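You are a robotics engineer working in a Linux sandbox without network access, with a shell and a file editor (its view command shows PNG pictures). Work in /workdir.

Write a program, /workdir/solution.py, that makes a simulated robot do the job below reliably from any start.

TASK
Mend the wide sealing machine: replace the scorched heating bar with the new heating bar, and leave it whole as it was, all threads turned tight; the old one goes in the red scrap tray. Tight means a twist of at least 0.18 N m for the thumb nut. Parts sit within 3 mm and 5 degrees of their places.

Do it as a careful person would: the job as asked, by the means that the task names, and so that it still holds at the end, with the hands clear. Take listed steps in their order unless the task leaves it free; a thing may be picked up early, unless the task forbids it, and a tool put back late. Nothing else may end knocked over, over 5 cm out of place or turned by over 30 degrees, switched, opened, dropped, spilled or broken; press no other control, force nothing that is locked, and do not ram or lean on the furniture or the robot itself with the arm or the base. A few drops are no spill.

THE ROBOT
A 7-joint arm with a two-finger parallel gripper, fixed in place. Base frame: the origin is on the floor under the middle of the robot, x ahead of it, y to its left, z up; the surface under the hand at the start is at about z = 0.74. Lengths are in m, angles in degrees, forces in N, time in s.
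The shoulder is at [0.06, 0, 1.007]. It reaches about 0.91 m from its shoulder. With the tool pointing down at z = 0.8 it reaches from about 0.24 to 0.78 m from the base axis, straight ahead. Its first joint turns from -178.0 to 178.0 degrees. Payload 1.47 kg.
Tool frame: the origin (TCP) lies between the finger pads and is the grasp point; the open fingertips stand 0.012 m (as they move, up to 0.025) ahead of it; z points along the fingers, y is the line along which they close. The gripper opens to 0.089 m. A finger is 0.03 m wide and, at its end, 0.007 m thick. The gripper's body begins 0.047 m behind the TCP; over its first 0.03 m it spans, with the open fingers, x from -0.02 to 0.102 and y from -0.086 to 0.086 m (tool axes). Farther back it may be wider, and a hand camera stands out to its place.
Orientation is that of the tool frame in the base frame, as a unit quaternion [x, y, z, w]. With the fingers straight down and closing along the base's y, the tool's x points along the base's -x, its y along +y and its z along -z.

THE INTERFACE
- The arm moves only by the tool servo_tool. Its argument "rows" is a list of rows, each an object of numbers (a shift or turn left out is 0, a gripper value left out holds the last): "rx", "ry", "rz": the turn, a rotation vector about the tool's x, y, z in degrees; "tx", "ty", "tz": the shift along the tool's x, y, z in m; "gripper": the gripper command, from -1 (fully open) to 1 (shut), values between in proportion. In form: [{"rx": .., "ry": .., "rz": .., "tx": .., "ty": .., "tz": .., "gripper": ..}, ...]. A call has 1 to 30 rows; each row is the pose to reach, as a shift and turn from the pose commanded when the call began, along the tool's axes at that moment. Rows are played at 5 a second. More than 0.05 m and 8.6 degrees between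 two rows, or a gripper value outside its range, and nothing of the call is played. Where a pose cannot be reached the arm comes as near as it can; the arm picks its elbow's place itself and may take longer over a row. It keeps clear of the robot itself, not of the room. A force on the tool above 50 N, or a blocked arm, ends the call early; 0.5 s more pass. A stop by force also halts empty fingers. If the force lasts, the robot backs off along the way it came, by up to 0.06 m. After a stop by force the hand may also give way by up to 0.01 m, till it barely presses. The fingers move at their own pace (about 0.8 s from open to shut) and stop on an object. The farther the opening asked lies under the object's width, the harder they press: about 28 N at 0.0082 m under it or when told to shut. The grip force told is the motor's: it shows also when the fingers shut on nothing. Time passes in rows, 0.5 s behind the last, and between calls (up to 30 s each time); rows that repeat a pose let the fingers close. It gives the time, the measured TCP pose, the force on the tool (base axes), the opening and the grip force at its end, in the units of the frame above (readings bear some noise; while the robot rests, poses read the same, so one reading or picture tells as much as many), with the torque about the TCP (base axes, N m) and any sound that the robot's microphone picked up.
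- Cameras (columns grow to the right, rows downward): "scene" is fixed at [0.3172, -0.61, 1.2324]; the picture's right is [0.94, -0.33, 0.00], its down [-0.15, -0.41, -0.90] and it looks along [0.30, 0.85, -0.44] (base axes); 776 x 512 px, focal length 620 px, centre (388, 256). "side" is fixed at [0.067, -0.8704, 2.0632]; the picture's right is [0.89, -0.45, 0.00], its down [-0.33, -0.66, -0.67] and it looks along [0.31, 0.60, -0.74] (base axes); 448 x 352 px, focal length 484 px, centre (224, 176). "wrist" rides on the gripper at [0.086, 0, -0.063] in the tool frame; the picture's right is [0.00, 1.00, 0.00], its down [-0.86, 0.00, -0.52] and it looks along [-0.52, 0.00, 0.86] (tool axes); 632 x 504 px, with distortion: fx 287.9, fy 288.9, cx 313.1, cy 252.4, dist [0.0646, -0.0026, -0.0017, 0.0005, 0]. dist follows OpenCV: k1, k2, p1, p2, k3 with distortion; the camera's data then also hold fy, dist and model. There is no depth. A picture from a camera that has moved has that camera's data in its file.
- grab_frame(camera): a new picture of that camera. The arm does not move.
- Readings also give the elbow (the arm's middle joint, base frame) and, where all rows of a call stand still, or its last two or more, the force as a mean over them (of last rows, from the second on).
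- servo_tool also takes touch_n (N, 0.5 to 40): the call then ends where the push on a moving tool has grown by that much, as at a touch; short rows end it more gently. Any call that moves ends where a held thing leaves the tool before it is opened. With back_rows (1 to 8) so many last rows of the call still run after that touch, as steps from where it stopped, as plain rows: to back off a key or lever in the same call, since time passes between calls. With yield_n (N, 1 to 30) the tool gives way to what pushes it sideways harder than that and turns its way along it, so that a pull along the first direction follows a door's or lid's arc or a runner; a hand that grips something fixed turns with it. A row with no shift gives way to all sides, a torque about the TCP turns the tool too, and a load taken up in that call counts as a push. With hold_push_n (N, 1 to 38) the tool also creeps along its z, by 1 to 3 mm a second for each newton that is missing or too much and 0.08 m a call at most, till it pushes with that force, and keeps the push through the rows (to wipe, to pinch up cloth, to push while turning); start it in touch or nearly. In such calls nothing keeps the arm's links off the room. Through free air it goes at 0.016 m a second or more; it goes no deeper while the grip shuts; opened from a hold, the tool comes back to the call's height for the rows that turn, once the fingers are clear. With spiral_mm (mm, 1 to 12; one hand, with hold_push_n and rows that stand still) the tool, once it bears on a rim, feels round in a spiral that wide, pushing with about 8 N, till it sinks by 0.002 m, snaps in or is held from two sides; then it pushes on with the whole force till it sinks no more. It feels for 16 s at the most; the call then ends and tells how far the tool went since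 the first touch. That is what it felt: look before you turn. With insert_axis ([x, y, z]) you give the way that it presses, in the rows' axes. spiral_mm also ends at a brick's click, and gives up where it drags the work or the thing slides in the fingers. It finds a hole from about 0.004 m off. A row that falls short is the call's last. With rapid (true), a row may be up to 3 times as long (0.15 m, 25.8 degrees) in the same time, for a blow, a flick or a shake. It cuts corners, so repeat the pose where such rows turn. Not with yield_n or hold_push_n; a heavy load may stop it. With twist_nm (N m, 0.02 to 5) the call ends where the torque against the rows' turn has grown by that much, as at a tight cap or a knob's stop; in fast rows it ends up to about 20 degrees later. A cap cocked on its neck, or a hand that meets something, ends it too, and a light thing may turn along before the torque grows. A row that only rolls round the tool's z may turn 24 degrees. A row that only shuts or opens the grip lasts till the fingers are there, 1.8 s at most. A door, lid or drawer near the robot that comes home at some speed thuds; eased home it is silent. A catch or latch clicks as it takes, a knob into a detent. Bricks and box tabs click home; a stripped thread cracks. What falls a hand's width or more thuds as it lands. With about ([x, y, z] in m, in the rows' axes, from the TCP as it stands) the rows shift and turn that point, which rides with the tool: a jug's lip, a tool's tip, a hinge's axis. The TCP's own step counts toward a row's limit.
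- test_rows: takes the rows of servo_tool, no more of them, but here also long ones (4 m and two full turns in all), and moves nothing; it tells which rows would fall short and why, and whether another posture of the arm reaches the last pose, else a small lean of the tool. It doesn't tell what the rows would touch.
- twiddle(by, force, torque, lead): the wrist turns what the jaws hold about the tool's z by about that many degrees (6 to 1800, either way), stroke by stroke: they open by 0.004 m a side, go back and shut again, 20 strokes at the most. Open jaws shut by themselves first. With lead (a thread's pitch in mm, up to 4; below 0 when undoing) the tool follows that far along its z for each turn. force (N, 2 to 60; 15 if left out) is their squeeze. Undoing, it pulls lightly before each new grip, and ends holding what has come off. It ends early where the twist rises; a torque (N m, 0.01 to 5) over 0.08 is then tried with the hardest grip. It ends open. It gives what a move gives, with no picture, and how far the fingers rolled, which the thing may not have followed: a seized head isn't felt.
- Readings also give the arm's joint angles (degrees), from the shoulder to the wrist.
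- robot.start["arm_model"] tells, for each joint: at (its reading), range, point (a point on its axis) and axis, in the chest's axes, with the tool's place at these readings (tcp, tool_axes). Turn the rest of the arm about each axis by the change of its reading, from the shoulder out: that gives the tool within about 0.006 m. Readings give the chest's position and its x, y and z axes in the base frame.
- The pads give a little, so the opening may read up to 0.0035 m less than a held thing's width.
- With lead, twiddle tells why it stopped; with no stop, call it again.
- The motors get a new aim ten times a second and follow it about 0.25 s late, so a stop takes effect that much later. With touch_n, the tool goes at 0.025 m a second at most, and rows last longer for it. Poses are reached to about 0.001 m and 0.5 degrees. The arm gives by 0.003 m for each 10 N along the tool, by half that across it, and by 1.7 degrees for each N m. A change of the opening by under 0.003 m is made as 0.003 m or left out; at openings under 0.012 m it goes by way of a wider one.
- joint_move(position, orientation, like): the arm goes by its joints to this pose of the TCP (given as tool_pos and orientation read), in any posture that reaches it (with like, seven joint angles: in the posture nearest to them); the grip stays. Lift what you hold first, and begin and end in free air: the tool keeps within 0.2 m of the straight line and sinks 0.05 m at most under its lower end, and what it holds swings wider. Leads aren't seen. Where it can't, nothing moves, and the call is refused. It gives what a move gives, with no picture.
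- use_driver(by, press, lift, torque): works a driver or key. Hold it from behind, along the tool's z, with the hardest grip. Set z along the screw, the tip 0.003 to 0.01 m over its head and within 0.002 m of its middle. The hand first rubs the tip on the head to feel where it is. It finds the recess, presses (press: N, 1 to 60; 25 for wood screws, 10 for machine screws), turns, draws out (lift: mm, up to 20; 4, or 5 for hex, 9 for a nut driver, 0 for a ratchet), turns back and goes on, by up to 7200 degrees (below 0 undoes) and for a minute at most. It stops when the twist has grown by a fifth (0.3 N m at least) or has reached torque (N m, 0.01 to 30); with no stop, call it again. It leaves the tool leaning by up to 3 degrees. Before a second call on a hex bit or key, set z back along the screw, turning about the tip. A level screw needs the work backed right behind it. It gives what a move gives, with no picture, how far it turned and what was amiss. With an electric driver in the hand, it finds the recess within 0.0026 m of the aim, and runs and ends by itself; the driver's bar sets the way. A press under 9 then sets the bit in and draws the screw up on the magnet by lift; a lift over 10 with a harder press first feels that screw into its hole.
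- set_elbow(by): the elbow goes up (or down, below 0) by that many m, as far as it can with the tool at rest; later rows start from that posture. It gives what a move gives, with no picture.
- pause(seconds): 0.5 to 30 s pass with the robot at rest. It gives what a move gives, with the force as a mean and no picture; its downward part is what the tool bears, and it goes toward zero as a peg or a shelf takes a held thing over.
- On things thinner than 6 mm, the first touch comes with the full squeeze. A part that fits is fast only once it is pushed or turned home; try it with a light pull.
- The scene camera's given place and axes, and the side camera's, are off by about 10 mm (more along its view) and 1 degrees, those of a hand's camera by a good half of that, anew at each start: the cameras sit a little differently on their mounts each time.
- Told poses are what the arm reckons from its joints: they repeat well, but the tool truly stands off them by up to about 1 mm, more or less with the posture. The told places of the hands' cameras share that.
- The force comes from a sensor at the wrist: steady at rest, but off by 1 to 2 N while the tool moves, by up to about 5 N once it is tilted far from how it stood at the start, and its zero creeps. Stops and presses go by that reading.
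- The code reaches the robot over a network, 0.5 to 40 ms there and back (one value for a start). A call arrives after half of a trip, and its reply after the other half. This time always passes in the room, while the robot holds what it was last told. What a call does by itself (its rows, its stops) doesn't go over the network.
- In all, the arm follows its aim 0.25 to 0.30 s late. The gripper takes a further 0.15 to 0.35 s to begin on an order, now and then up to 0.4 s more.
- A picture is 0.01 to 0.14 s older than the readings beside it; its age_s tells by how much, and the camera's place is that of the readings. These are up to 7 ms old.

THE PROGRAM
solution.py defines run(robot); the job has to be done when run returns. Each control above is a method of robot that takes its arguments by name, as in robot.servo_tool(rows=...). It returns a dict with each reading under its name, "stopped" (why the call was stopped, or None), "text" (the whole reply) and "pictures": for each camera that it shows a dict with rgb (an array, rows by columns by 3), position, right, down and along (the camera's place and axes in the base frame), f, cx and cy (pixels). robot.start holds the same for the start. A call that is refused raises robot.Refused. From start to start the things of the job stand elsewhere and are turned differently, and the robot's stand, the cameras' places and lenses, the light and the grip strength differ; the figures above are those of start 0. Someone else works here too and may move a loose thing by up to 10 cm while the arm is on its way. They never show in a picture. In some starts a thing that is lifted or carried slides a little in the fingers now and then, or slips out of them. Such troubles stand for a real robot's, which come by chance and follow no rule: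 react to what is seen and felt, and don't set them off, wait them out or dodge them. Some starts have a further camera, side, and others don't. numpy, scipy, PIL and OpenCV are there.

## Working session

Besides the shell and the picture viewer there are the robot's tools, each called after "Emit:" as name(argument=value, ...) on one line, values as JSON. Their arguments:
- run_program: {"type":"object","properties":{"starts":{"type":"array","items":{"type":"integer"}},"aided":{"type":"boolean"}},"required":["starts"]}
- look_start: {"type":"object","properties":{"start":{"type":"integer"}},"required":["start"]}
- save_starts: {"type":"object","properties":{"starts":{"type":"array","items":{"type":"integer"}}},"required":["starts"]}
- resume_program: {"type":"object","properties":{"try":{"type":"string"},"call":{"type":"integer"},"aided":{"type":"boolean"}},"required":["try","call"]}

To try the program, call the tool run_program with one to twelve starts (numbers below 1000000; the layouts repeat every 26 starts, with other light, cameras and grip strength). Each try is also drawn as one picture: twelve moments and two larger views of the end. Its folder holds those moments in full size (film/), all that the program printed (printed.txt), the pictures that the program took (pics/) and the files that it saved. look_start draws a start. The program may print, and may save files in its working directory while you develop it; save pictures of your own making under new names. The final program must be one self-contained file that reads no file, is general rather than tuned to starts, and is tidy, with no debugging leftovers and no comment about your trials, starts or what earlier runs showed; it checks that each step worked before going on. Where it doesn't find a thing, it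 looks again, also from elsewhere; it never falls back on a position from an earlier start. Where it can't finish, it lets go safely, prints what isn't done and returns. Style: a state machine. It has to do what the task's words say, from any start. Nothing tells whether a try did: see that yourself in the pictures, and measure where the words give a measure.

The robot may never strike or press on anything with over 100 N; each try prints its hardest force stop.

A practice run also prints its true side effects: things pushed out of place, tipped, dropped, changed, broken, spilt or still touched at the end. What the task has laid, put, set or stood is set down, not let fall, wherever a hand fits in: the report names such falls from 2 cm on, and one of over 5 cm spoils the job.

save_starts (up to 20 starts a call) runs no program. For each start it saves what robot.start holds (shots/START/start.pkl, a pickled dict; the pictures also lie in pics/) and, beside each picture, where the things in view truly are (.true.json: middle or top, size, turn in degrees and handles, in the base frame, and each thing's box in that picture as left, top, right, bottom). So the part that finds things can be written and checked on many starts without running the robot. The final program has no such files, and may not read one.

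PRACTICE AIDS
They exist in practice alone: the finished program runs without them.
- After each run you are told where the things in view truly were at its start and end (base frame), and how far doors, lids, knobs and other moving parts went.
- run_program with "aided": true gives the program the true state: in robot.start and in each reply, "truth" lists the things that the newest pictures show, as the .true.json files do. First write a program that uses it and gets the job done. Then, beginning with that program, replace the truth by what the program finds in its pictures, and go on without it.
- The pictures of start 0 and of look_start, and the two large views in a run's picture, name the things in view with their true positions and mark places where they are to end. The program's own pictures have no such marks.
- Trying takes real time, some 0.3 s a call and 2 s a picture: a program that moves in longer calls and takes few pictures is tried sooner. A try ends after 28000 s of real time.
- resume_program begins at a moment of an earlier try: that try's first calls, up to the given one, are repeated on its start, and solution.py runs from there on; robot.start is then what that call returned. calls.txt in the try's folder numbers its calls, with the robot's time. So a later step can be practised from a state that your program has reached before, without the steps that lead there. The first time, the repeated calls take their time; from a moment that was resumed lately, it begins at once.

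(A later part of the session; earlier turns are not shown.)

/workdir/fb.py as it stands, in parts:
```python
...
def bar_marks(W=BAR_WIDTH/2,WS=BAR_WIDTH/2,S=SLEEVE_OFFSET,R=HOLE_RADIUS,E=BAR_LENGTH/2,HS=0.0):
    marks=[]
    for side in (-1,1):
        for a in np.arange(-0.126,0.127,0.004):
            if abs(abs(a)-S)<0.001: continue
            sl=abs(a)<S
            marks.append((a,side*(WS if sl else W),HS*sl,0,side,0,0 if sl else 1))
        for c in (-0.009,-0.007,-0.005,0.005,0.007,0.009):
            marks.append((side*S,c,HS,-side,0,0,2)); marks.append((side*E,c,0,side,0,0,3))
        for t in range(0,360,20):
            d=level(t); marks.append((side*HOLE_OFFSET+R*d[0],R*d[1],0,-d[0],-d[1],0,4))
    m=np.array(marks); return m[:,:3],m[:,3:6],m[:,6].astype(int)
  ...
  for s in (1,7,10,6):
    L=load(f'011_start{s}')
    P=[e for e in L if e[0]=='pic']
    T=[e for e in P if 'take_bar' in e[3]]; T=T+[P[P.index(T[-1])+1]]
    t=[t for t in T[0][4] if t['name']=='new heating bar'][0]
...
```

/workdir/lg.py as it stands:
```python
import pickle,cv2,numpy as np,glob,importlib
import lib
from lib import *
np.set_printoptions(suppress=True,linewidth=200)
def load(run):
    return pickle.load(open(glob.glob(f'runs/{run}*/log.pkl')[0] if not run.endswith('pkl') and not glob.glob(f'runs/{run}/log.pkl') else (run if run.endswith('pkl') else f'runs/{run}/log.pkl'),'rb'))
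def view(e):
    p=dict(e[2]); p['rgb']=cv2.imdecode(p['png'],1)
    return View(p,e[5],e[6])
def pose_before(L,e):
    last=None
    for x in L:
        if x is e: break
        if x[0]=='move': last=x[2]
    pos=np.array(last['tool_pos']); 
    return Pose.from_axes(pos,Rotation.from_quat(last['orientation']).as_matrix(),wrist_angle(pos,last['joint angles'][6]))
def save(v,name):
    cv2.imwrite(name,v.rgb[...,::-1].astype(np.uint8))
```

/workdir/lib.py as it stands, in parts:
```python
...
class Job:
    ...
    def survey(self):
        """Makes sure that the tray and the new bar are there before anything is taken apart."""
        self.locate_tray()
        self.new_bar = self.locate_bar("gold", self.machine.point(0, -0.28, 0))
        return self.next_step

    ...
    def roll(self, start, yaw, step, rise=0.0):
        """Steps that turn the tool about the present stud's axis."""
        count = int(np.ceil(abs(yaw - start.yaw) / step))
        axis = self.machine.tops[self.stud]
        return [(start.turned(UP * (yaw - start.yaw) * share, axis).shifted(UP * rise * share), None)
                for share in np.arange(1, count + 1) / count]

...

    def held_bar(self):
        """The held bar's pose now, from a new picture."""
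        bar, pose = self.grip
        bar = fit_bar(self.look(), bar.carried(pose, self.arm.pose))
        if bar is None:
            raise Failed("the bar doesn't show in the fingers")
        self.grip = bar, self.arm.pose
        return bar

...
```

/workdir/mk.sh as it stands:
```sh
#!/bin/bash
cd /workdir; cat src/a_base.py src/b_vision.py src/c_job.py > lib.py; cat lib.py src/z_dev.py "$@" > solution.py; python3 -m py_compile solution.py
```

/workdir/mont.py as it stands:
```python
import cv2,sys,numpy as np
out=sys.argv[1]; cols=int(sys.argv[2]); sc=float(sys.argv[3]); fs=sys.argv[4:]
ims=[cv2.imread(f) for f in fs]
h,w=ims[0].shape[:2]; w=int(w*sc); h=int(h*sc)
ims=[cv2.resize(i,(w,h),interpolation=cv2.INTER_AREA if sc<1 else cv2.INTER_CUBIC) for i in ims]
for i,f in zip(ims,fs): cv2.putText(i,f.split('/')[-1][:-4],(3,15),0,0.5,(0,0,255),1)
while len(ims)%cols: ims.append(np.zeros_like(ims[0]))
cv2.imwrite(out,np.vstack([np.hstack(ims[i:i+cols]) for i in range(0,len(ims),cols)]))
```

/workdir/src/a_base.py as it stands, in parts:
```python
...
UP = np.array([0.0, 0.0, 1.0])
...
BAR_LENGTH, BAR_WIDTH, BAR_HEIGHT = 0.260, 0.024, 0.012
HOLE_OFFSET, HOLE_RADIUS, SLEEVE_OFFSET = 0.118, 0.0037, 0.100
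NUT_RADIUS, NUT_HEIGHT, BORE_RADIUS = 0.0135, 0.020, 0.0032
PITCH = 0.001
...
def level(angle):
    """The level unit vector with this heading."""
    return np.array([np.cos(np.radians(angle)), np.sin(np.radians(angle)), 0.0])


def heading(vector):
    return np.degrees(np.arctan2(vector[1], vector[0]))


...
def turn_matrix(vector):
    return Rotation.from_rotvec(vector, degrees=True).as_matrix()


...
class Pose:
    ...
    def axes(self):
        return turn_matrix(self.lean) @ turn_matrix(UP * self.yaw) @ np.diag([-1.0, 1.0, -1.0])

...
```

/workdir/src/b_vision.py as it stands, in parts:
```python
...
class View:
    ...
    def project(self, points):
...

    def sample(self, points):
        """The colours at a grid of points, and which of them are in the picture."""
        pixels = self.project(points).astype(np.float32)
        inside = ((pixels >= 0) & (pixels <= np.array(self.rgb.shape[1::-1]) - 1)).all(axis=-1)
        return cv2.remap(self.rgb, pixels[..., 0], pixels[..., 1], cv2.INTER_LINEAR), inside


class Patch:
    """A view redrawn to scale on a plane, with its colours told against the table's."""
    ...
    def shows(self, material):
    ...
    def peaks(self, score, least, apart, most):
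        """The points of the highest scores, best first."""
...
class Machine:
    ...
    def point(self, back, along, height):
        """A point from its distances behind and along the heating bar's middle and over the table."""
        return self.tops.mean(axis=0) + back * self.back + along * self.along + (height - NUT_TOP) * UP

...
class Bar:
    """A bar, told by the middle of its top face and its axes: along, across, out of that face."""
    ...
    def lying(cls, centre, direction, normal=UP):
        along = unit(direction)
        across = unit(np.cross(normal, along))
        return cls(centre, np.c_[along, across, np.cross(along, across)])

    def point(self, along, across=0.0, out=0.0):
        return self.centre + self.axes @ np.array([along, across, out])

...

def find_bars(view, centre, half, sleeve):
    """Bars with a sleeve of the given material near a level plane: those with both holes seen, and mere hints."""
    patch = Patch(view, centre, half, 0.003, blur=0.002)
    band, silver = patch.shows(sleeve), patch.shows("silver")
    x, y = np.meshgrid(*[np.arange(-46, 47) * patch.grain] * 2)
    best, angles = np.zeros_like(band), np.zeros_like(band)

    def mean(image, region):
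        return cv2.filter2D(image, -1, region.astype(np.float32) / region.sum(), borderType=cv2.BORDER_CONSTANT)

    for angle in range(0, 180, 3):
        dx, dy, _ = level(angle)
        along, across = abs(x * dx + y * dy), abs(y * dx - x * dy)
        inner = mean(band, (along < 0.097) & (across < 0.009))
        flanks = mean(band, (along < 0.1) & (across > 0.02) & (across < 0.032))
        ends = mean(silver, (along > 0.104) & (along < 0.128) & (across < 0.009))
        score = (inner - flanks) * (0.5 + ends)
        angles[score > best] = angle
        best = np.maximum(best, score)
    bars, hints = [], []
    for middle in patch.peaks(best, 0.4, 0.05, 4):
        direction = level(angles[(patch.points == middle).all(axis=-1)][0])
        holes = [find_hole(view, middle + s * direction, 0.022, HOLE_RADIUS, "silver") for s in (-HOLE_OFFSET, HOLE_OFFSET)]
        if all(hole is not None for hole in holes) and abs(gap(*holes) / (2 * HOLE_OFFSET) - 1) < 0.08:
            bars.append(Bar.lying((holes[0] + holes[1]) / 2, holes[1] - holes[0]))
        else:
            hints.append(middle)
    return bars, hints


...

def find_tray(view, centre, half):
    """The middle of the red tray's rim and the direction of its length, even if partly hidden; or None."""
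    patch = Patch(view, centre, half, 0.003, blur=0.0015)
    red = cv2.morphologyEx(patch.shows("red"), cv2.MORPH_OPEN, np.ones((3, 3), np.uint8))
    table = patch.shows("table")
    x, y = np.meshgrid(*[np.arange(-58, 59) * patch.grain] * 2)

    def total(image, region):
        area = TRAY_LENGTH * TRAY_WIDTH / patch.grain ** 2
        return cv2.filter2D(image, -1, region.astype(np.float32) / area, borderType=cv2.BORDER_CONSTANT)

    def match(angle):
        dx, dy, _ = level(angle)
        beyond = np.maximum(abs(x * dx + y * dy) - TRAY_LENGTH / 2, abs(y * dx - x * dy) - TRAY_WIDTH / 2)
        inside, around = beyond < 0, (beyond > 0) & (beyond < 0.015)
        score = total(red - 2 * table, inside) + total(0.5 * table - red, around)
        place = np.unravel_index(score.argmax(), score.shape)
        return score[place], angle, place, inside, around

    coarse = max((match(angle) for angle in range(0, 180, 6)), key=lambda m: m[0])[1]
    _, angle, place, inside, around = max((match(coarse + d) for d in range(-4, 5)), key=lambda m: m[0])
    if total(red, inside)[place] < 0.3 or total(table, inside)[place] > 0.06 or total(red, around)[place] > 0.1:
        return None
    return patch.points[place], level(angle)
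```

View /workdir/v/m.png

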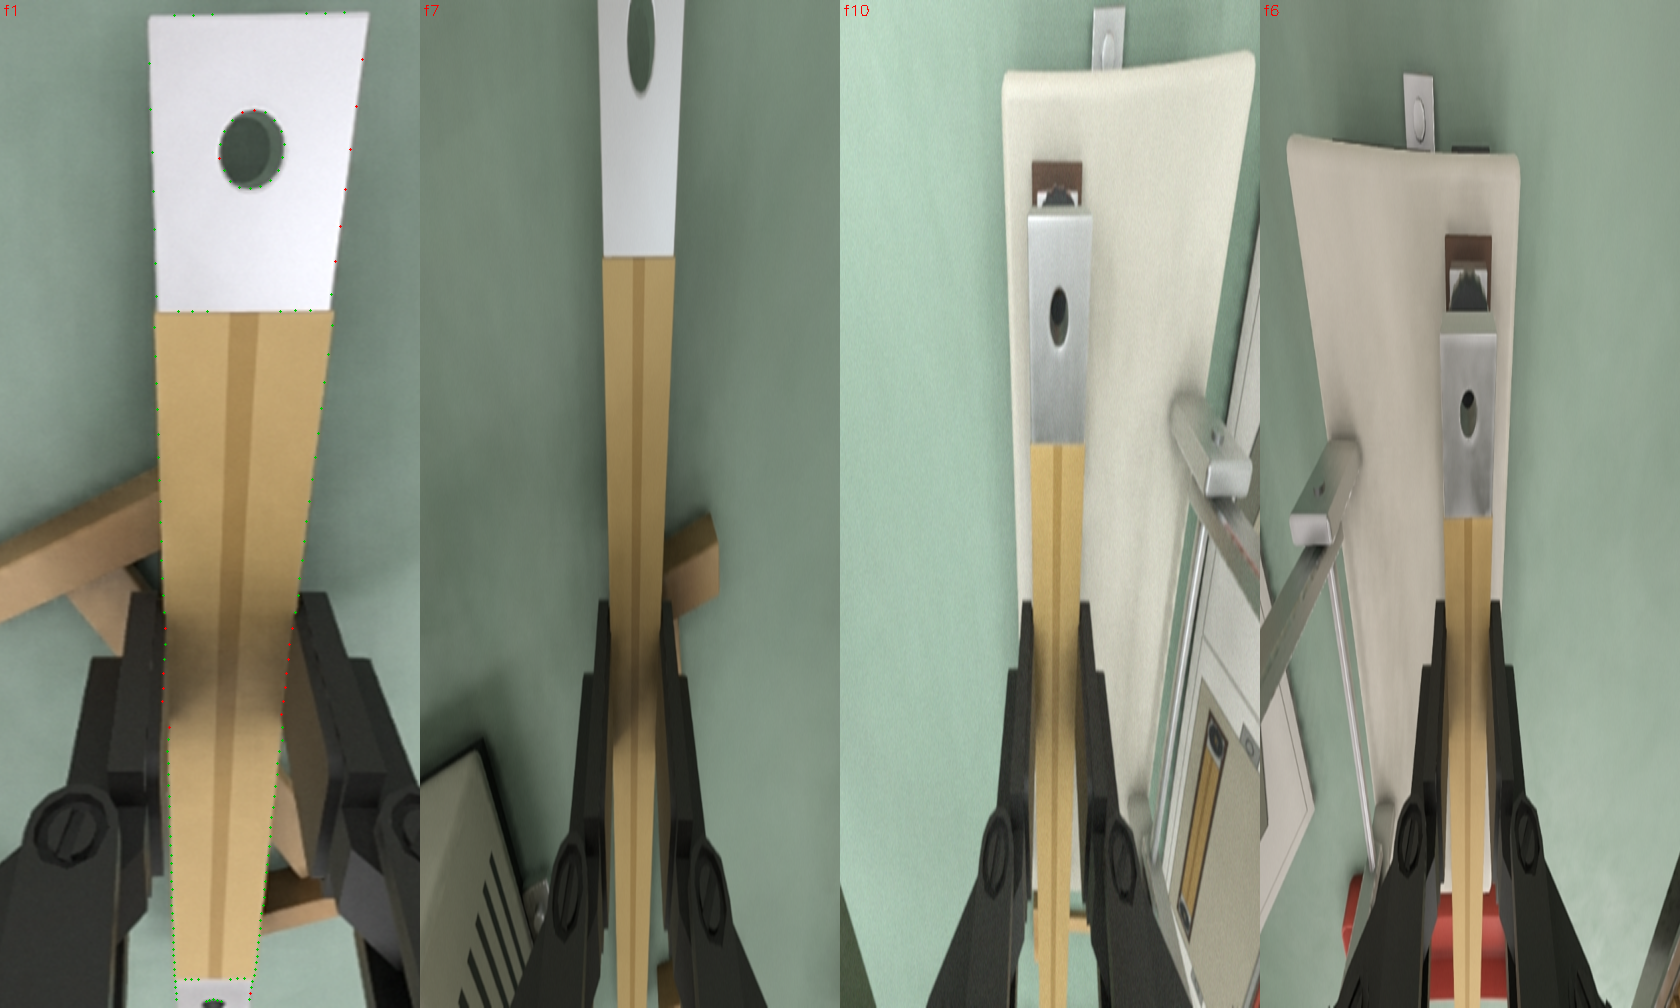

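```bash
cd /workdir && sed -i 's/if abs(abs(a)-S)<0.001: continue/pass/; s/sl=abs(a)<S/sl=abs(a)<0.1/' fb.py && python3 fb.py; python3 mont.py v/m.png 4 1 v/f1.png v/f7.png v/f10.png v/f6.png
```

```text
1 {'name': 'new heating bar', 'centre': [0.598, -0.202, 0.758], 'size': [0.26, 0.024, 0.012], 'yaw': -29.0, 'tilt': 0, 'foot_top_z': [0.752, 0.764]} 
   [ 0.5978 -0.2025  0.7636] -28.34 pitch -0.12 [ 11.78  12.3  100.01   3.74 129.79   0.17] 0.2481374607920975 0.9353507565337001
7 {'name': 'new heating bar', 'centre': [0.722, -0.069, 0.756], 'size': [0.26, 0.024, 0.012], 'yaw': 166.0, 'tilt': 4, 'foot_top_z': [0.74, 0.772]} 
   [ 0.721  -0.0681  0.7647] 165.79 pitch -3.68 [ 11.59  12.44  99.86   3.72 129.74  -3.92] 0.23614959644970243 0.8252595155709342
10 {'name': 'new heating bar', 'centre': [0.628, -0.299, 0.746], 'size': [0.26, 0.024, 0.012], 'yaw': -180.0, 'tilt': 0, 'foot_top_z': [0.74, 0.752]} 
   [ 0.6276 -0.3003  0.7506] -179.75 pitch 0.08 [ 11.89  12.36 100.02   3.43 130.09   0.43] 0.23596383037097926 0.8472012102874432
6 {'name': 'new heating bar', 'centre': [0.61, -0.149, 0.75], 'size': [0.26, 0.024, 0.012], 'yaw': -133.0, 'tilt': 2, 'foot_top_z': [0.74, 0.759]} 
   [ 0.61   -0.1487  0.7547] -133.38 pitch 1.42 [ 11.94  12.31 100.03   3.59 129.72   0.08] 0.1833677002793188 0.9341917024320457
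```

```bash
cd /workdir && ls runs/007_start0/pics | tail -30; ls runs/008_start0/pics runs/009_start0/pics runs/010_start0/pics | grep png | tr '\n' ' '
```

```text
000_scene.json
000_scene.png
000_side.json
000_side.png
000_wrist.json
000_wrist.png
005_wrist.json
005_wrist.png
125_wrist.json
125_wrist.png
221_wrist.json
221_wrist.png
224_wrist.json
224_wrist.png
226_wrist.json
226_wrist.png
228_wrist.json
228_wrist.png
229_scene.json
229_scene.png
234_wrist.png 234_wrist.png 237_wrist.png 240_wrist.png 244_wrist.png ls: cannot access 'runs/010_start0/pics': No such file or directory
```

```bash
cd /workdir && python3 mont.py v/m.png 3 0.8 runs/007_start0/pics/{005,125,221,224,226,228}_wrist.png
```

```text
(no output)
```

View /workdir/v/m.png

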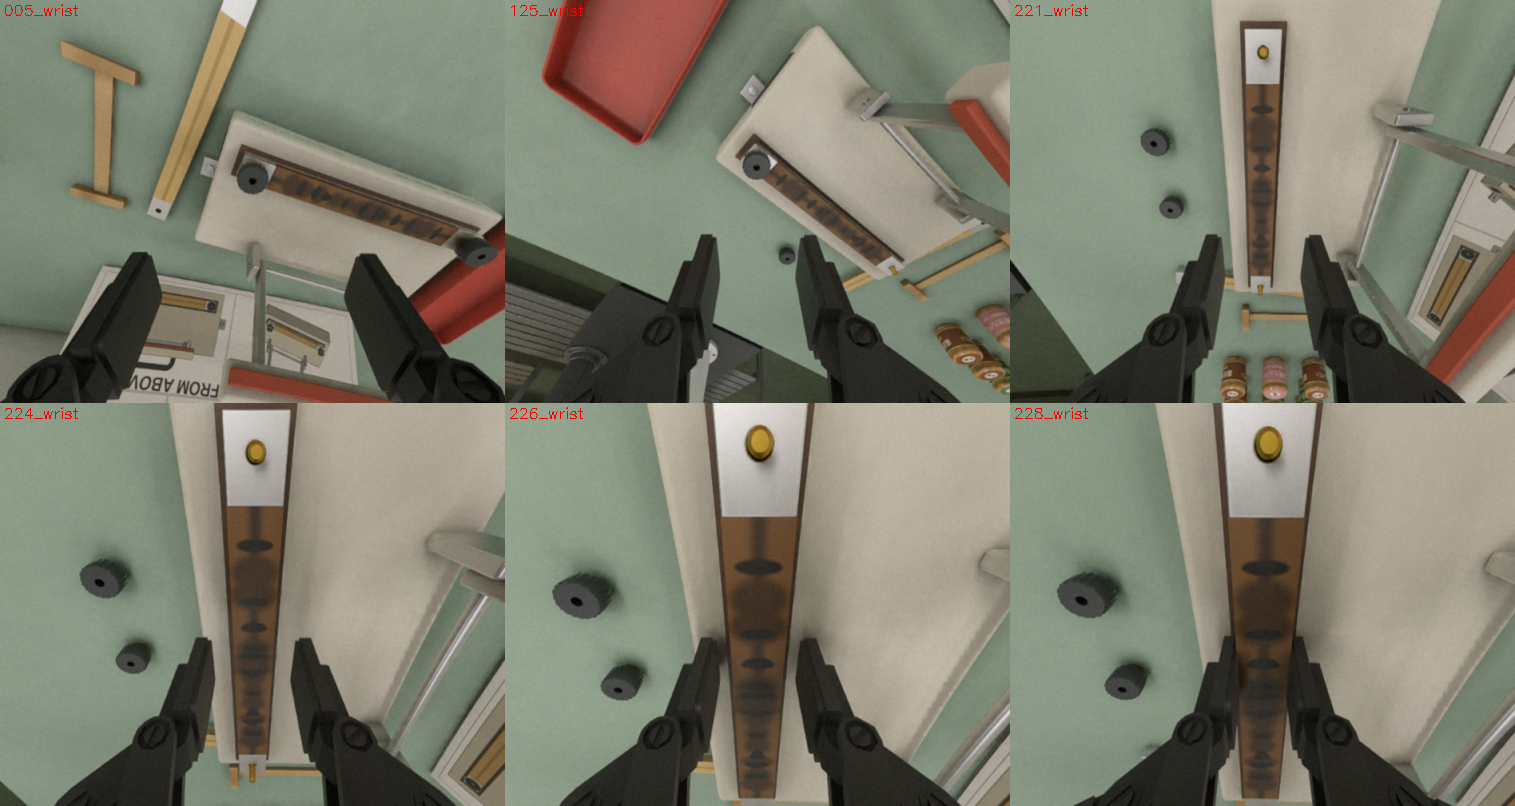

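```bash
cd /workdir && python3 - <<'EOF'
s=open('src/b_vision.py').read()
a=s.index('def find_bars('); b=s.index('def find_tray(')
new='''def bar_score(patch, sleeve, angle):
    """How well a bar, turned by this angle in the patch, fits at each of its points."""
    band, silver = patch.shows(sleeve), patch.shows("silver")
    span = np.arange(-round(0.135 / patch.grain), round(0.135 / patch.grain) + 1) * patch.grain
    x, y = np.meshgrid(span, span[abs(span) < 0.135 * abs(level(angle)[1]) + 0.03])
    dx, dy, _ = level(angle)
    along, across = abs(x * dx + y * dy), abs(y * dx - x * dy)
    middle = (along < SLEEVE_OFFSET) & (across < BAR_WIDTH / 2)
    ends = (along < BAR_LENGTH / 2) & (across < BAR_WIDTH / 2) & ~middle
    flanks = (along < SLEEVE_OFFSET) & (across < BAR_WIDTH) & ~middle
    weights = ((band, 1.0 * middle - flanks - ends), (silver, 1.0 * ends - middle))
    return sum(cv2.filter2D(image, -1, (weight / (middle | ends).sum()).astype(np.float32), borderType=cv2.BORDER_CONSTANT)
               for image, weight in weights)


def bar_outline():
    """Points on the edges of a bar's top face in its own axes, and the ways across these edges, from the plain side."""
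    marks = []
    for side in (-1, 1):
        for along in np.arange(-0.126, 0.127, 0.004):
            proud = SLEEVE_THICKNESS * (abs(along) < SLEEVE_OFFSET)
            marks.append((along, side * (BAR_WIDTH / 2 + (proud or -BEVEL)), proud, 0, side))
        for across in (-0.009, -0.007, -0.005, 0.005, 0.007, 0.009):
            marks.append((side * SLEEVE_OFFSET, across, SLEEVE_THICKNESS, -side, 0))
            marks.append((side * (BAR_LENGTH / 2 - BEVEL), across, 0, side, 0))
        for x, y, _ in map(level, range(0, 360, 20)):
            marks.append((side * HOLE_OFFSET + HOLE_RADIUS * x, HOLE_RADIUS * y, 0, -x, -y))
    marks = np.array(marks)
    return marks[:, :3], np.c_[marks[:, 3:], np.zeros(len(marks))]


def find_edges(view, points, ways, normal, search):
    """Near each point, the first clear edge met along its way: its pixel (NaN if none), and the way in the picture."""
    pixels = view.project(points)
    lengthwise = view.project(points + 0.001 * np.cross(normal, ways)) - pixels
    lengthwise /= np.linalg.norm(lengthwise, axis=1, keepdims=True)
    crosswise = lengthwise[:, ::-1] * [1, -1]
    scale = ((view.project(points + 0.001 * ways) - pixels) * crosswise).sum(axis=1, keepdims=True) / 0.001
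    crosswise *= np.sign(scale)
    steps = np.arange(-24, 24.1, 0.25)
    lines = pixels[:, None] + steps[:, None] * crosswise[:, None]
    profiles = np.mean([cv2.remap(view.rgb, (lines + k * lengthwise[:, None]).astype(np.float32), None, cv2.INTER_LINEAR,
                                  borderMode=cv2.BORDER_REPLICATE) for k in range(-2, 3)], axis=0)
    slope = 4 * np.linalg.norm(gaussian_filter1d(profiles, 3.0, axis=1, order=1), axis=2)
    crest = (slope > np.roll(slope, 1, axis=1)) & (slope >= np.roll(slope, -1, axis=1))
    slope *= abs(steps) <= np.maximum(abs(scale) * search, 1.5)
    crest &= slope > np.maximum(5.0, 0.3 * slope.max(axis=1, keepdims=True))
    found = pixels + steps[crest.argmax(axis=1), None] * crosswise
    found[~(crest.any(axis=1) & view.covers(pixels, 3))] = np.nan
    return found, crosswise


def fit_bar(view, guess, sleeve, search=0.02):
    """The pose of a bar near a guess, from its colours and then its outline, and the share of it that fits."""
    patch = Patch(view, guess.centre, (BAR_LENGTH / 2 + search, BAR_WIDTH + search), 0.001, guess.axes)
    scores = {angle: bar_score(patch, sleeve, angle) for angle in np.arange(-6, 6.1, 1.5)}
    angle = max(scores, key=lambda a: scores[a].max())
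    if scores[angle].max() < 0.2:
        return guess, 0.0
    bar = Bar(patch.points[np.unravel_index(scores[angle].argmax(), patch.seen.shape)], guess.axes @ turn_matrix(UP * angle))
    marks, ways = bar_outline()
    for reach, softness in ((0.005, 1.5), (0.0035, 0.8), (0.002, 0.4), (0.001, 0.4)):
        found, crosswise = find_edges(view, bar.centre + marks @ bar.axes.T, ways @ bar.axes.T, bar.axes[:, 2], reach)
        met = ~np.isnan(found[:, 0])

        def moved(values):
            return Bar(bar.centre + values[:3], bar.axes @ turn_matrix([0.0, values[3], values[4]]))

        def misfit(values):
            trial = moved(values)
            misses = (view.project(trial.centre + marks[met] @ trial.axes.T) - found[met]) * crosswise[met]
            return np.r_[misses.sum(axis=1), values[:3] / 0.02, values[3:] / 10.0]

        fit = least_squares(misfit, np.zeros(5), loss="cauchy", f_scale=softness, x_scale=[0.001] * 3 + [0.3] * 2)
        bar = moved(fit.x)
    good = np.zeros(len(marks), bool)
    good[met] = abs(fit.fun[:-5]) < 0.7
    if (good & (abs(ways[:, 0]) > 0.5)).sum() < 5:
        return bar, 0.0
    return bar, good.sum() / max(view.covers(view.project(bar.centre + marks @ bar.axes.T), 3).sum(), 100)


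def find_bars(view, centre, half, sleeve):
    """Bars with a sleeve of the given material that may lie near a level plane, the likeliest first."""
    patch = Patch(view, centre, half, 0.003, blur=0.002)
    angles = np.arange(0, 180, 3)
    scores = np.array([bar_score(patch, sleeve, angle) for angle in angles])
    middles = patch.peaks(scores.max(axis=0), 0.22, 0.05, 4)
    return [Bar.lying(middle, level(angles[scores[:, (patch.points == middle).all(axis=-1)].argmax()])) for middle in middles]


'''
s=s[:a]+new+s[b:]
s=s.replace('''    def sample(self, points):
        """The colours at a grid of points, and which of them are in the picture."""
        pixels = self.project(points).astype(np.float32)
        inside = ((pixels >= 0) & (pixels <= np.array(self.rgb.shape[1::-1]) - 1)).all(axis=-1)
        return cv2.remap(self.rgb, pixels[..., 0], pixels[..., 1], cv2.INTER_LINEAR), inside
''','''    def covers(self, pixels, margin=0):
        return ((pixels >= margin) & (pixels <= np.array(self.rgb.shape[1::-1]) - 1 - margin)).all(axis=-1)

    def sample(self, points):
        """The colours at a grid of points, and which of them are in the picture."""
        pixels = self.project(points).astype(np.float32)
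        return cv2.remap(self.rgb, pixels, None, cv2.INTER_LINEAR), self.covers(pixels)
''')
open('src/b_vision.py','w').write(s)
s=open('src/a_base.py').read()
s=s.replace("NUT_RADIUS, NUT_HEIGHT","SLEEVE_THICKNESS, BEVEL = 0.0003, 0.00015\nNUT_RADIUS, NUT_HEIGHT",1)
open('src/a_base.py','w').write(s)
EOF
./mk.sh; cat > t2.py <<'EOF'
from lg import *
import time
for s,off in ((1,0.03),(7,0.03),(10,0.05),(6,0.06)):
    L=load(f'011_start{s}')
    for e in [e for e in L if e[0]=='pic']:
        v=view(e); p=pose_before(L,e)
        tr=[t for t in e[4] if t['name']=='new heating bar']; tr=tr and (tr[0]['centre'],tr[0]['yaw'],tr[0]['tilt'])
        t0=time.time()
        if 'held_bar' in e[3]:
            out=[]
            for d,pit in ((0,0),(0.012,4),(-0.012,-4),(0,8),(0,-8)):
                g=Bar(p.position+p.axes@np.array([0,0,0.0155]),p.axes*[1,-1,-1]@turn_matrix([0,pit,0])); g=Bar(g.point(-off+d),g.axes)
                b,q=fit_bar(v,g,'gold'); out.append((np.round(p.axes.T@(b.centre-p.position)*1000,1),np.round(p.axes.T@b.axes[:,0]*57.3,2)[1:],round(q,2)))
            print(s,e[1],'held',*out[0],[ (round(np.linalg.norm(o[0]-out[0][0]),1),o[2]) for o in out[1:]].__repr__().replace('np.float64',''),tr,round((time.time()-t0)/5,2))
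        elif 'take_bar' in e[3] or 'locate_bar' in e[3]:
            for g in find_bars(v,np.r_[p.position[:2],0.757],0.33,'gold'):
                b,q=fit_bar(v,g,'gold')
                print(s,e[1],e[3][1:3],np.round(g.centre,3),np.round(b.centre,4),round(heading(b.axes[:,0]),2),round(b.axes[2,0]*57.3,2),round(q,2),tr,round(time.time()-t0,2))
EOF
python3 t2.py
```

```text
1 37 ['look_over', 'locate_bar'] [ 0.6   -0.204  0.757] [ 0.5982 -0.2018  0.7652] 151.52 0.82 0.96 ([0.598, -0.202, 0.758], -29.0, 0) 0.39
1 37 ['look_over', 'locate_bar'] [ 0.777 -0.075  0.757] [ 0.8528 -0.1088  0.6579] 85.81 -2.26 0.64 ([0.598, -0.202, 0.758], -29.0, 0) 0.49
1 37 ['look_over', 'locate_bar'] [ 0.642 -0.45   0.757] [ 0.6373 -0.4446  0.7638] -1.96 -2.19 0.24 ([0.598, -0.202, 0.758], -29.0, 0) 0.58
1 37 ['look_over', 'locate_bar'] [ 0.642 -0.165  0.757] [ 0.6458 -0.1601  0.7387] 106.09 -16.6 0.09 ([0.598, -0.202, 0.758], -29.0, 0) 0.68
1 39 ['look_over', 'locate_bar'] [ 0.596 -0.205  0.757] [ 0.5981 -0.2026  0.7631] 151.7 0.18 0.98 ([0.598, -0.202, 0.758], -29.0, 0) 0.38
1 39 ['look_over', 'locate_bar'] [ 0.773 -0.073  0.757] [ 0.8165 -0.1015  0.6728] 69.37 -22.83 0.34 ([0.598, -0.202, 0.758], -29.0, 0) 0.49
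1 39 ['look_over', 'locate_bar'] [ 0.638 -0.451  0.757] [ 0.638  -0.4288  0.7804] -10.37 -7.73 0.26 ([0.598, -0.202, 0.758], -29.0, 0) 0.59
1 39 ['look_over', 'locate_bar'] [ 0.644 -0.166  0.757] [ 0.6486 -0.1627  0.7374] 105.11 -7.43 0.0 ([0.598, -0.202, 0.758], -29.0, 0) 0.7
1 42 ['take_bar', 'take_new_bar'] [ 0.595 -0.201  0.757] [ 0.598  -0.2022  0.7638] 151.66 -0.04 0.99 ([0.598, -0.202, 0.758], -29.0, 0) 0.37
1 42 ['take_bar', 'take_new_bar'] [ 0.775 -0.063  0.757] [ 0.7789 -0.065   0.7397] 86.98 -2.68 0.0 ([0.598, -0.202, 0.758], -29.0, 0) 0.47
1 44 ['take_bar', 'take_new_bar'] [ 0.595 -0.201  0.757] [ 0.5914 -0.1991  0.7621] 151.74 -1.5 0.82 ([0.598, -0.202, 0.758], -29.0, 0) 0.37
1 46 ['take_bar', 'take_new_bar'] [ 0.594 -0.201  0.757] [ 0.5977 -0.2025  0.7633] 151.66 0.19 0.99 ([0.598, -0.202, 0.758], -29.0, 0) 0.39
1 49 held [-30.6   0.4  18.5] [-0.16  0.25] 0.86 [((0.0), (0.87)), ((16.4), 0.0), ((0.0), (0.86)), ((83.4), 0.0)] ([0.598, -0.202, 0.758], -28.0, 0) 0.09
1 51 held [-30.5   0.3  18.6] [-0.17  0.18] 0.77 [((0.0), (0.82)), ((21.6), 0.0), ((0.0), (0.8)), ((76.2), (0.39))] ([0.598, -0.202, 0.778], -28.0, 0) 0.09
1 56 held [-30.5  -0.5  18.5] [-0.14  0.36] 0.86 [((0.1), (0.85)), ((14.5), 0.0), ((0.0), (0.86)), ((0.0), (0.86))] ([0.531, 0.08, 0.85], -90.0, 1) 0.09
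1 58 held [-30.7  -0.1  18.4] [-0.28  0.38] 0.83 [((0.0), (0.83)), ((14.6), 0.0), ((0.0), (0.87)), ((0.0), (0.85))] ([0.53, 0.08, 0.849], -90.0, 1) 0.09
7 38 ['look_over', 'locate_bar'] [ 0.726 -0.069  0.757] [ 0.7221 -0.0676  0.7599] 165.2 -0.25 0.7 ([0.722, -0.069, 0.756], 166.0, 4) 0.39
7 38 ['look_over', 'locate_bar'] [ 0.678 -0.087  0.757] [ 0.6868 -0.0919  0.7445] 11.23 19.8 0.24 ([0.722, -0.069, 0.756], 166.0, 4) 0.5
7 38 ['look_over', 'locate_bar'] [ 0.732 -0.354  0.757] [ 0.7367 -0.3603  0.7534] 0.26 -1.61 0.17 ([0.722, -0.069, 0.756], 166.0, 4) 0.59
7 40 ['look_over', 'locate_bar'] [ 0.726 -0.069  0.757] [ 0.7219 -0.0677  0.7613] 165.89 -4.51 0.91 ([0.722, -0.069, 0.756], 166.0, 4) 0.37
7 40 ['look_over', 'locate_bar'] [ 0.735 -0.357  0.757] [ 0.7369 -0.3358  0.774 ] 165.79 6.85 0.2 ([0.722, -0.069, 0.756], 166.0, 4) 0.46
7 40 ['look_over', 'locate_bar'] [0.897 0.099 0.757] [0.9281 0.088  0.7126] 81.46 -15.06 0.37 ([0.722, -0.069, 0.756], 166.0, 4) 0.56
7 40 ['look_over', 'locate_bar'] [ 0.678 -0.087  0.757] [ 0.7022 -0.0826  0.7592] 0.6 0.98 0.32 ([0.722, -0.069, 0.756], 166.0, 4) 0.65
7 43 ['take_bar', 'take_new_bar'] [ 0.723 -0.068  0.757] [ 0.7214 -0.0681  0.7618] 165.83 -4.58 0.98 ([0.722, -0.069, 0.756], 166.0, 4) 0.38
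7 43 ['take_bar', 'take_new_bar'] [ 0.672 -0.056  0.757] [ 0.7214 -0.0681  0.7618] 165.81 -4.59 0.99 ([0.722, -0.069, 0.756], 166.0, 4) 0.46
7 45 ['take_bar', 'take_new_bar'] [ 0.724 -0.069  0.757] [ 0.7213 -0.0681  0.7617] 165.81 -4.4 0.96 ([0.722, -0.069, 0.756], 166.0, 4) 0.37
7 45 ['take_bar', 'take_new_bar'] [ 0.673 -0.057  0.757] [ 0.7213 -0.0681  0.7617] 165.81 -4.37 0.96 ([0.722, -0.069, 0.756], 166.0, 4) 0.46
7 47 ['take_bar', 'take_new_bar'] [ 0.721 -0.069  0.757] [ 0.7213 -0.0683  0.7617] 165.81 -4.31 0.87 ([0.722, -0.069, 0.756], 166.0, 4) 0.37
7 47 ['take_bar', 'take_new_bar'] [ 0.664 -0.054  0.757] [ 0.7213 -0.0683  0.7617] 165.8 -4.3 0.86 ([0.722, -0.069, 0.756], 166.0, 4) 0.46
7 50 held [-29.8  -0.4  17.8] [-0.22 -0.16] 0.82 [((0.0), (0.81)), ((0.0), (0.82)), ((0.1), (0.82)), ((82.4), 0.0)] ([0.722, -0.068, 0.756], 166.0, 4) 0.09
10 36 ['look_over', 'locate_bar'] [ 0.625 -0.297  0.757] [ 0.6278 -0.2996  0.7524] -0.18 -0.91 0.88 ([0.628, -0.299, 0.746], -180.0, 0) 0.37
10 36 ['look_over', 'locate_bar'] [ 0.556 -0.243  0.757] [ 0.5777 -0.2587  0.6931] 6.63 18.35 0.28 ([0.628, -0.299, 0.746], -180.0, 0) 0.48
10 36 ['look_over', 'locate_bar'] [ 0.607 -0.243  0.757] [ 0.5782 -0.2592  0.6918] 6.29 17.55 0.28 ([0.628, -0.299, 0.746], -180.0, 0) 0.57
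10 36 ['look_over', 'locate_bar'] [ 0.676 -0.297  0.757] [ 0.6278 -0.2996  0.7524] -0.2 -0.93 0.88 ([0.628, -0.299, 0.746], -180.0, 0) 0.66
10 38 ['look_over', 'locate_bar'] [ 0.629 -0.297  0.757] [ 0.6279 -0.3001  0.7508] 0.08 -0.48 0.86 ([0.628, -0.299, 0.746], -180.0, 0) 0.38
10 38 ['look_over', 'locate_bar'] [ 0.629 -0.588  0.757] [ 0.6374 -0.5611  0.7783] -16.54 -11.36 0.18 ([0.628, -0.299, 0.746], -180.0, 0) 0.47
10 38 ['look_over', 'locate_bar'] [ 0.563 -0.588  0.757] [ 0.6364 -0.5643  0.7757] -9.97 -10.3 0.26 ([0.628, -0.299, 0.746], -180.0, 0) 0.57
10 38 ['look_over', 'locate_bar'] [ 0.479 -0.588  0.757] [ 0.5359 -0.582   0.7616] 5.8 5.51 0.24 ([0.628, -0.299, 0.746], -180.0, 0) 0.67
10 42 ['take_bar', 'take_new_bar'] [ 0.624 -0.302  0.757] [ 0.6275 -0.3004  0.7515] 0.21 -0.38 0.91 ([0.628, -0.299, 0.746], -180.0, 0) 0.37
10 42 ['take_bar', 'take_new_bar'] [ 0.675 -0.302  0.757] [ 0.6275 -0.3004  0.7514] -179.79 0.37 0.9 ([0.628, -0.299, 0.746], -180.0, 0) 0.46
10 42 ['take_bar', 'take_new_bar'] [ 0.555 -0.248  0.757] [ 0.5924 -0.2344  0.6783] -3.17 12.3 0.34 ([0.628, -0.299, 0.746], -180.0, 0) 0.56
10 42 ['take_bar', 'take_new_bar'] [ 0.573 -0.299  0.757] [ 0.6275 -0.3004  0.7514] -179.79 0.34 0.89 ([0.628, -0.299, 0.746], -180.0, 0) 0.64
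10 46 ['take_bar', 'take_new_bar'] [ 0.63  -0.3    0.757] [ 0.6277 -0.3001  0.7528] 0.19 -1.05 0.8 ([0.628, -0.299, 0.746], -180.0, 0) 0.37
10 46 ['take_bar', 'take_new_bar'] [ 0.681 -0.3    0.757] [ 0.6345 -0.3001  0.7526] 0.21 -1.09 0.73 ([0.628, -0.299, 0.746], -180.0, 0) 0.46
10 46 ['take_bar', 'take_new_bar'] [ 0.579 -0.303  0.757] [ 0.6345 -0.3001  0.7526] 0.21 -1.11 0.73 ([0.628, -0.299, 0.746], -180.0, 0) 0.55
10 48 ['take_bar', 'take_new_bar'] [ 0.63  -0.3    0.757] [ 0.6396 -0.3002  0.7521] 0.14 -1.55 0.62 ([0.628, -0.299, 0.746], -180.0, 0) 0.39
10 48 ['take_bar', 'take_new_bar'] [ 0.681 -0.3    0.757] [ 0.6276 -0.3003  0.751 ] 0.23 0.02 0.96 ([0.628, -0.299, 0.746], -180.0, 0) 0.48
10 48 ['take_bar', 'take_new_bar'] [ 0.579 -0.3    0.757] [ 0.6396 -0.3002  0.7522] -179.84 1.51 0.63 ([0.628, -0.299, 0.746], -180.0, 0) 0.57
10 51 held [-50.6   0.8  18.4] [0.19 0.41] 0.89 [((0.1), (0.89)), ((0.1), (0.89)), ((0.1), (0.89)), ((64.8), 0.0)] ([0.628, -0.3, 0.746], -180.0, 0) 0.09
10 53 held [-50.1   0.6  18.5] [0.36 0.42] 0.83 [((0.1), (0.83)), ((0.0), (0.83)), ((0.0), (0.82)), ((64.9), 0.0)] ([0.628, -0.3, 0.766], -180.0, 1) 0.09
10 58 held [-51.2   0.1  18.8] [0.32 0.46] 0.78 [((0.0), (0.78)), ((0.0), (0.78)), ((0.0), (0.79)), ((0.0), (0.78))] ([0.53, 0.03, 0.85], -90.0, 1) 0.09
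6 36 ['look_over', 'locate_bar'] [ 0.609 -0.149  0.757] [ 0.6097 -0.1487  0.7545] 46.6 -1.4 1.0 ([0.61, -0.149, 0.75], -133.0, 2) 0.38
6 36 ['look_over', 'locate_bar'] [ 0.795 -0.065  0.757] [ 0.8663 -0.093   0.6694] 87.33 -2.98 0.62 ([0.61, -0.149, 0.75], -133.0, 2) 0.48
6 36 ['look_over', 'locate_bar'] [ 0.567 -0.191  0.757] [ 0.5851 -0.2143  0.6831] 3.65 1.94 0.24 ([0.61, -0.149, 0.75], -133.0, 2) 0.58
6 36 ['look_over', 'locate_bar'] [ 0.642 -0.11   0.757] [ 0.6098 -0.1486  0.7545] 46.57 -1.52 1.0 ([0.61, -0.149, 0.75], -133.0, 2) 0.67
6 38 ['look_over', 'locate_bar'] [ 0.608 -0.149  0.757] [ 0.6097 -0.1491  0.7556] 46.81 -0.61 0.97 ([0.61, -0.149, 0.75], -133.0, 2) 0.37
6 38 ['look_over', 'locate_bar'] [ 0.794 -0.065  0.757] [ 0.814  -0.0798  0.7134] 78.29 -9.18 0.26 ([0.61, -0.149, 0.75], -133.0, 2) 0.47
6 38 ['look_over', 'locate_bar'] [ 0.645 -0.11   0.757] [ 0.6098 -0.1491  0.7554] 46.79 -0.69 0.98 ([0.61, -0.149, 0.75], -133.0, 2) 0.55
6 38 ['look_over', 'locate_bar'] [ 0.57  -0.191  0.757] [ 0.5737 -0.2157  0.6994] 3.91 0.27 0.17 ([0.61, -0.149, 0.75], -133.0, 2) 0.64
6 41 ['take_bar', 'take_new_bar'] [ 0.61  -0.15   0.757] [ 0.6101 -0.1486  0.7544] 46.61 -1.44 0.95 ([0.61, -0.149, 0.75], -133.0, 2) 0.38
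6 41 ['take_bar', 'take_new_bar'] [ 0.799 -0.063  0.757] [ 0.8241 -0.0506  0.7321] 93.51 6.52 0.34 ([0.61, -0.149, 0.75], -133.0, 2) 0.48
6 41 ['take_bar', 'take_new_bar'] [ 0.796 -0.114  0.757] [ 0.8154 -0.0525  0.7418] 95.66 5.7 0.48 ([0.61, -0.149, 0.75], -133.0, 2) 0.57
6 41 ['take_bar', 'take_new_bar'] [ 0.568 -0.198  0.757] [ 0.5655 -0.1904  0.7024] 11.29 -40.38 0.0 ([0.61, -0.149, 0.75], -133.0, 2) 0.66
6 43 ['take_bar', 'take_new_bar'] [ 0.609 -0.149  0.757] [ 0.6102 -0.1486  0.756 ] 46.58 -0.09 0.87 ([0.61, -0.149, 0.75], -133.0, 2) 0.37
6 43 ['take_bar', 'take_new_bar'] [ 0.576 -0.2    0.757] [ 0.5672 -0.1766  0.6955] -11.41 34.05 0.22 ([0.61, -0.149, 0.75], -133.0, 2) 0.5
6 43 ['take_bar', 'take_new_bar'] [ 0.639 -0.194  0.757] [ 0.5674 -0.1937  0.7393] 6.96 -6.1 0.12 ([0.61, -0.149, 0.75], -133.0, 2) 0.6
6 43 ['take_bar', 'take_new_bar'] [ 0.645 -0.11   0.757] [ 0.61   -0.1488  0.7547] 46.61 -1.48 1.0 ([0.61, -0.149, 0.75], -133.0, 2) 0.69
6 45 ['take_bar', 'take_new_bar'] [ 0.608 -0.151  0.757] [ 0.6031 -0.156   0.7557] 46.58 0.0 0.7 ([0.61, -0.149, 0.75], -133.0, 2) 0.38
6 45 ['take_bar', 'take_new_bar'] [ 0.644 -0.112  0.757] [ 0.6031 -0.156   0.7557] 46.58 -0.01 0.71 ([0.61, -0.149, 0.75], -133.0, 2) 0.47
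6 45 ['take_bar', 'take_new_bar'] [ 0.575 -0.19   0.757] [ 0.61   -0.1487  0.7555] 46.6 -0.57 0.84 ([0.61, -0.149, 0.75], -133.0, 2) 0.55
6 48 held [-60.7   0.5  18.5] [-0.34 -0.43] 0.89 [((0.1), (0.9)), ((0.1), (0.89)), ((0.1), (0.89)), ((53.9), (0.73))] ([0.61, -0.149, 0.75], -133.0, 2) 0.09
6 50 held [-60.4   0.3  18.2] [-0.3  -0.46] 0.83 [((0.0), (0.81)), ((0.0), (0.82)), ((0.0), (0.83)), ((52.1), 0.0)] ([0.61, -0.149, 0.77], -133.0, 2) 0.09
6 55 held [-60.9   0.7  18.1] [-0.28 -0.18] 0.76 [((0.0), (0.78)), ((0.0), (0.78)), ((0.1), (0.77)), ((0.0), (0.78))] ([0.53, 0.08, 0.85], -90.0, 1) 0.09
6 57 held [-60.8   0.7  18.1] [-0.26 -0.2 ] 0.76 [((0.1), (0.76)), ((0.1), (0.75)), ((0.1), (0.76)), ((0.0), (0.76))] ([0.53, 0.08, 0.85], -90.0, 2) 0.09
6 58 held [-61.    0.8  18.4] [-0.26 -0.11] 0.75 [((0.1), (0.75)), ((0.1), (0.75)), ((0.1), (0.76)), ((0.1), (0.75))] ([0.53, 0.08, 0.849], -90.0, 2) 0.09
```

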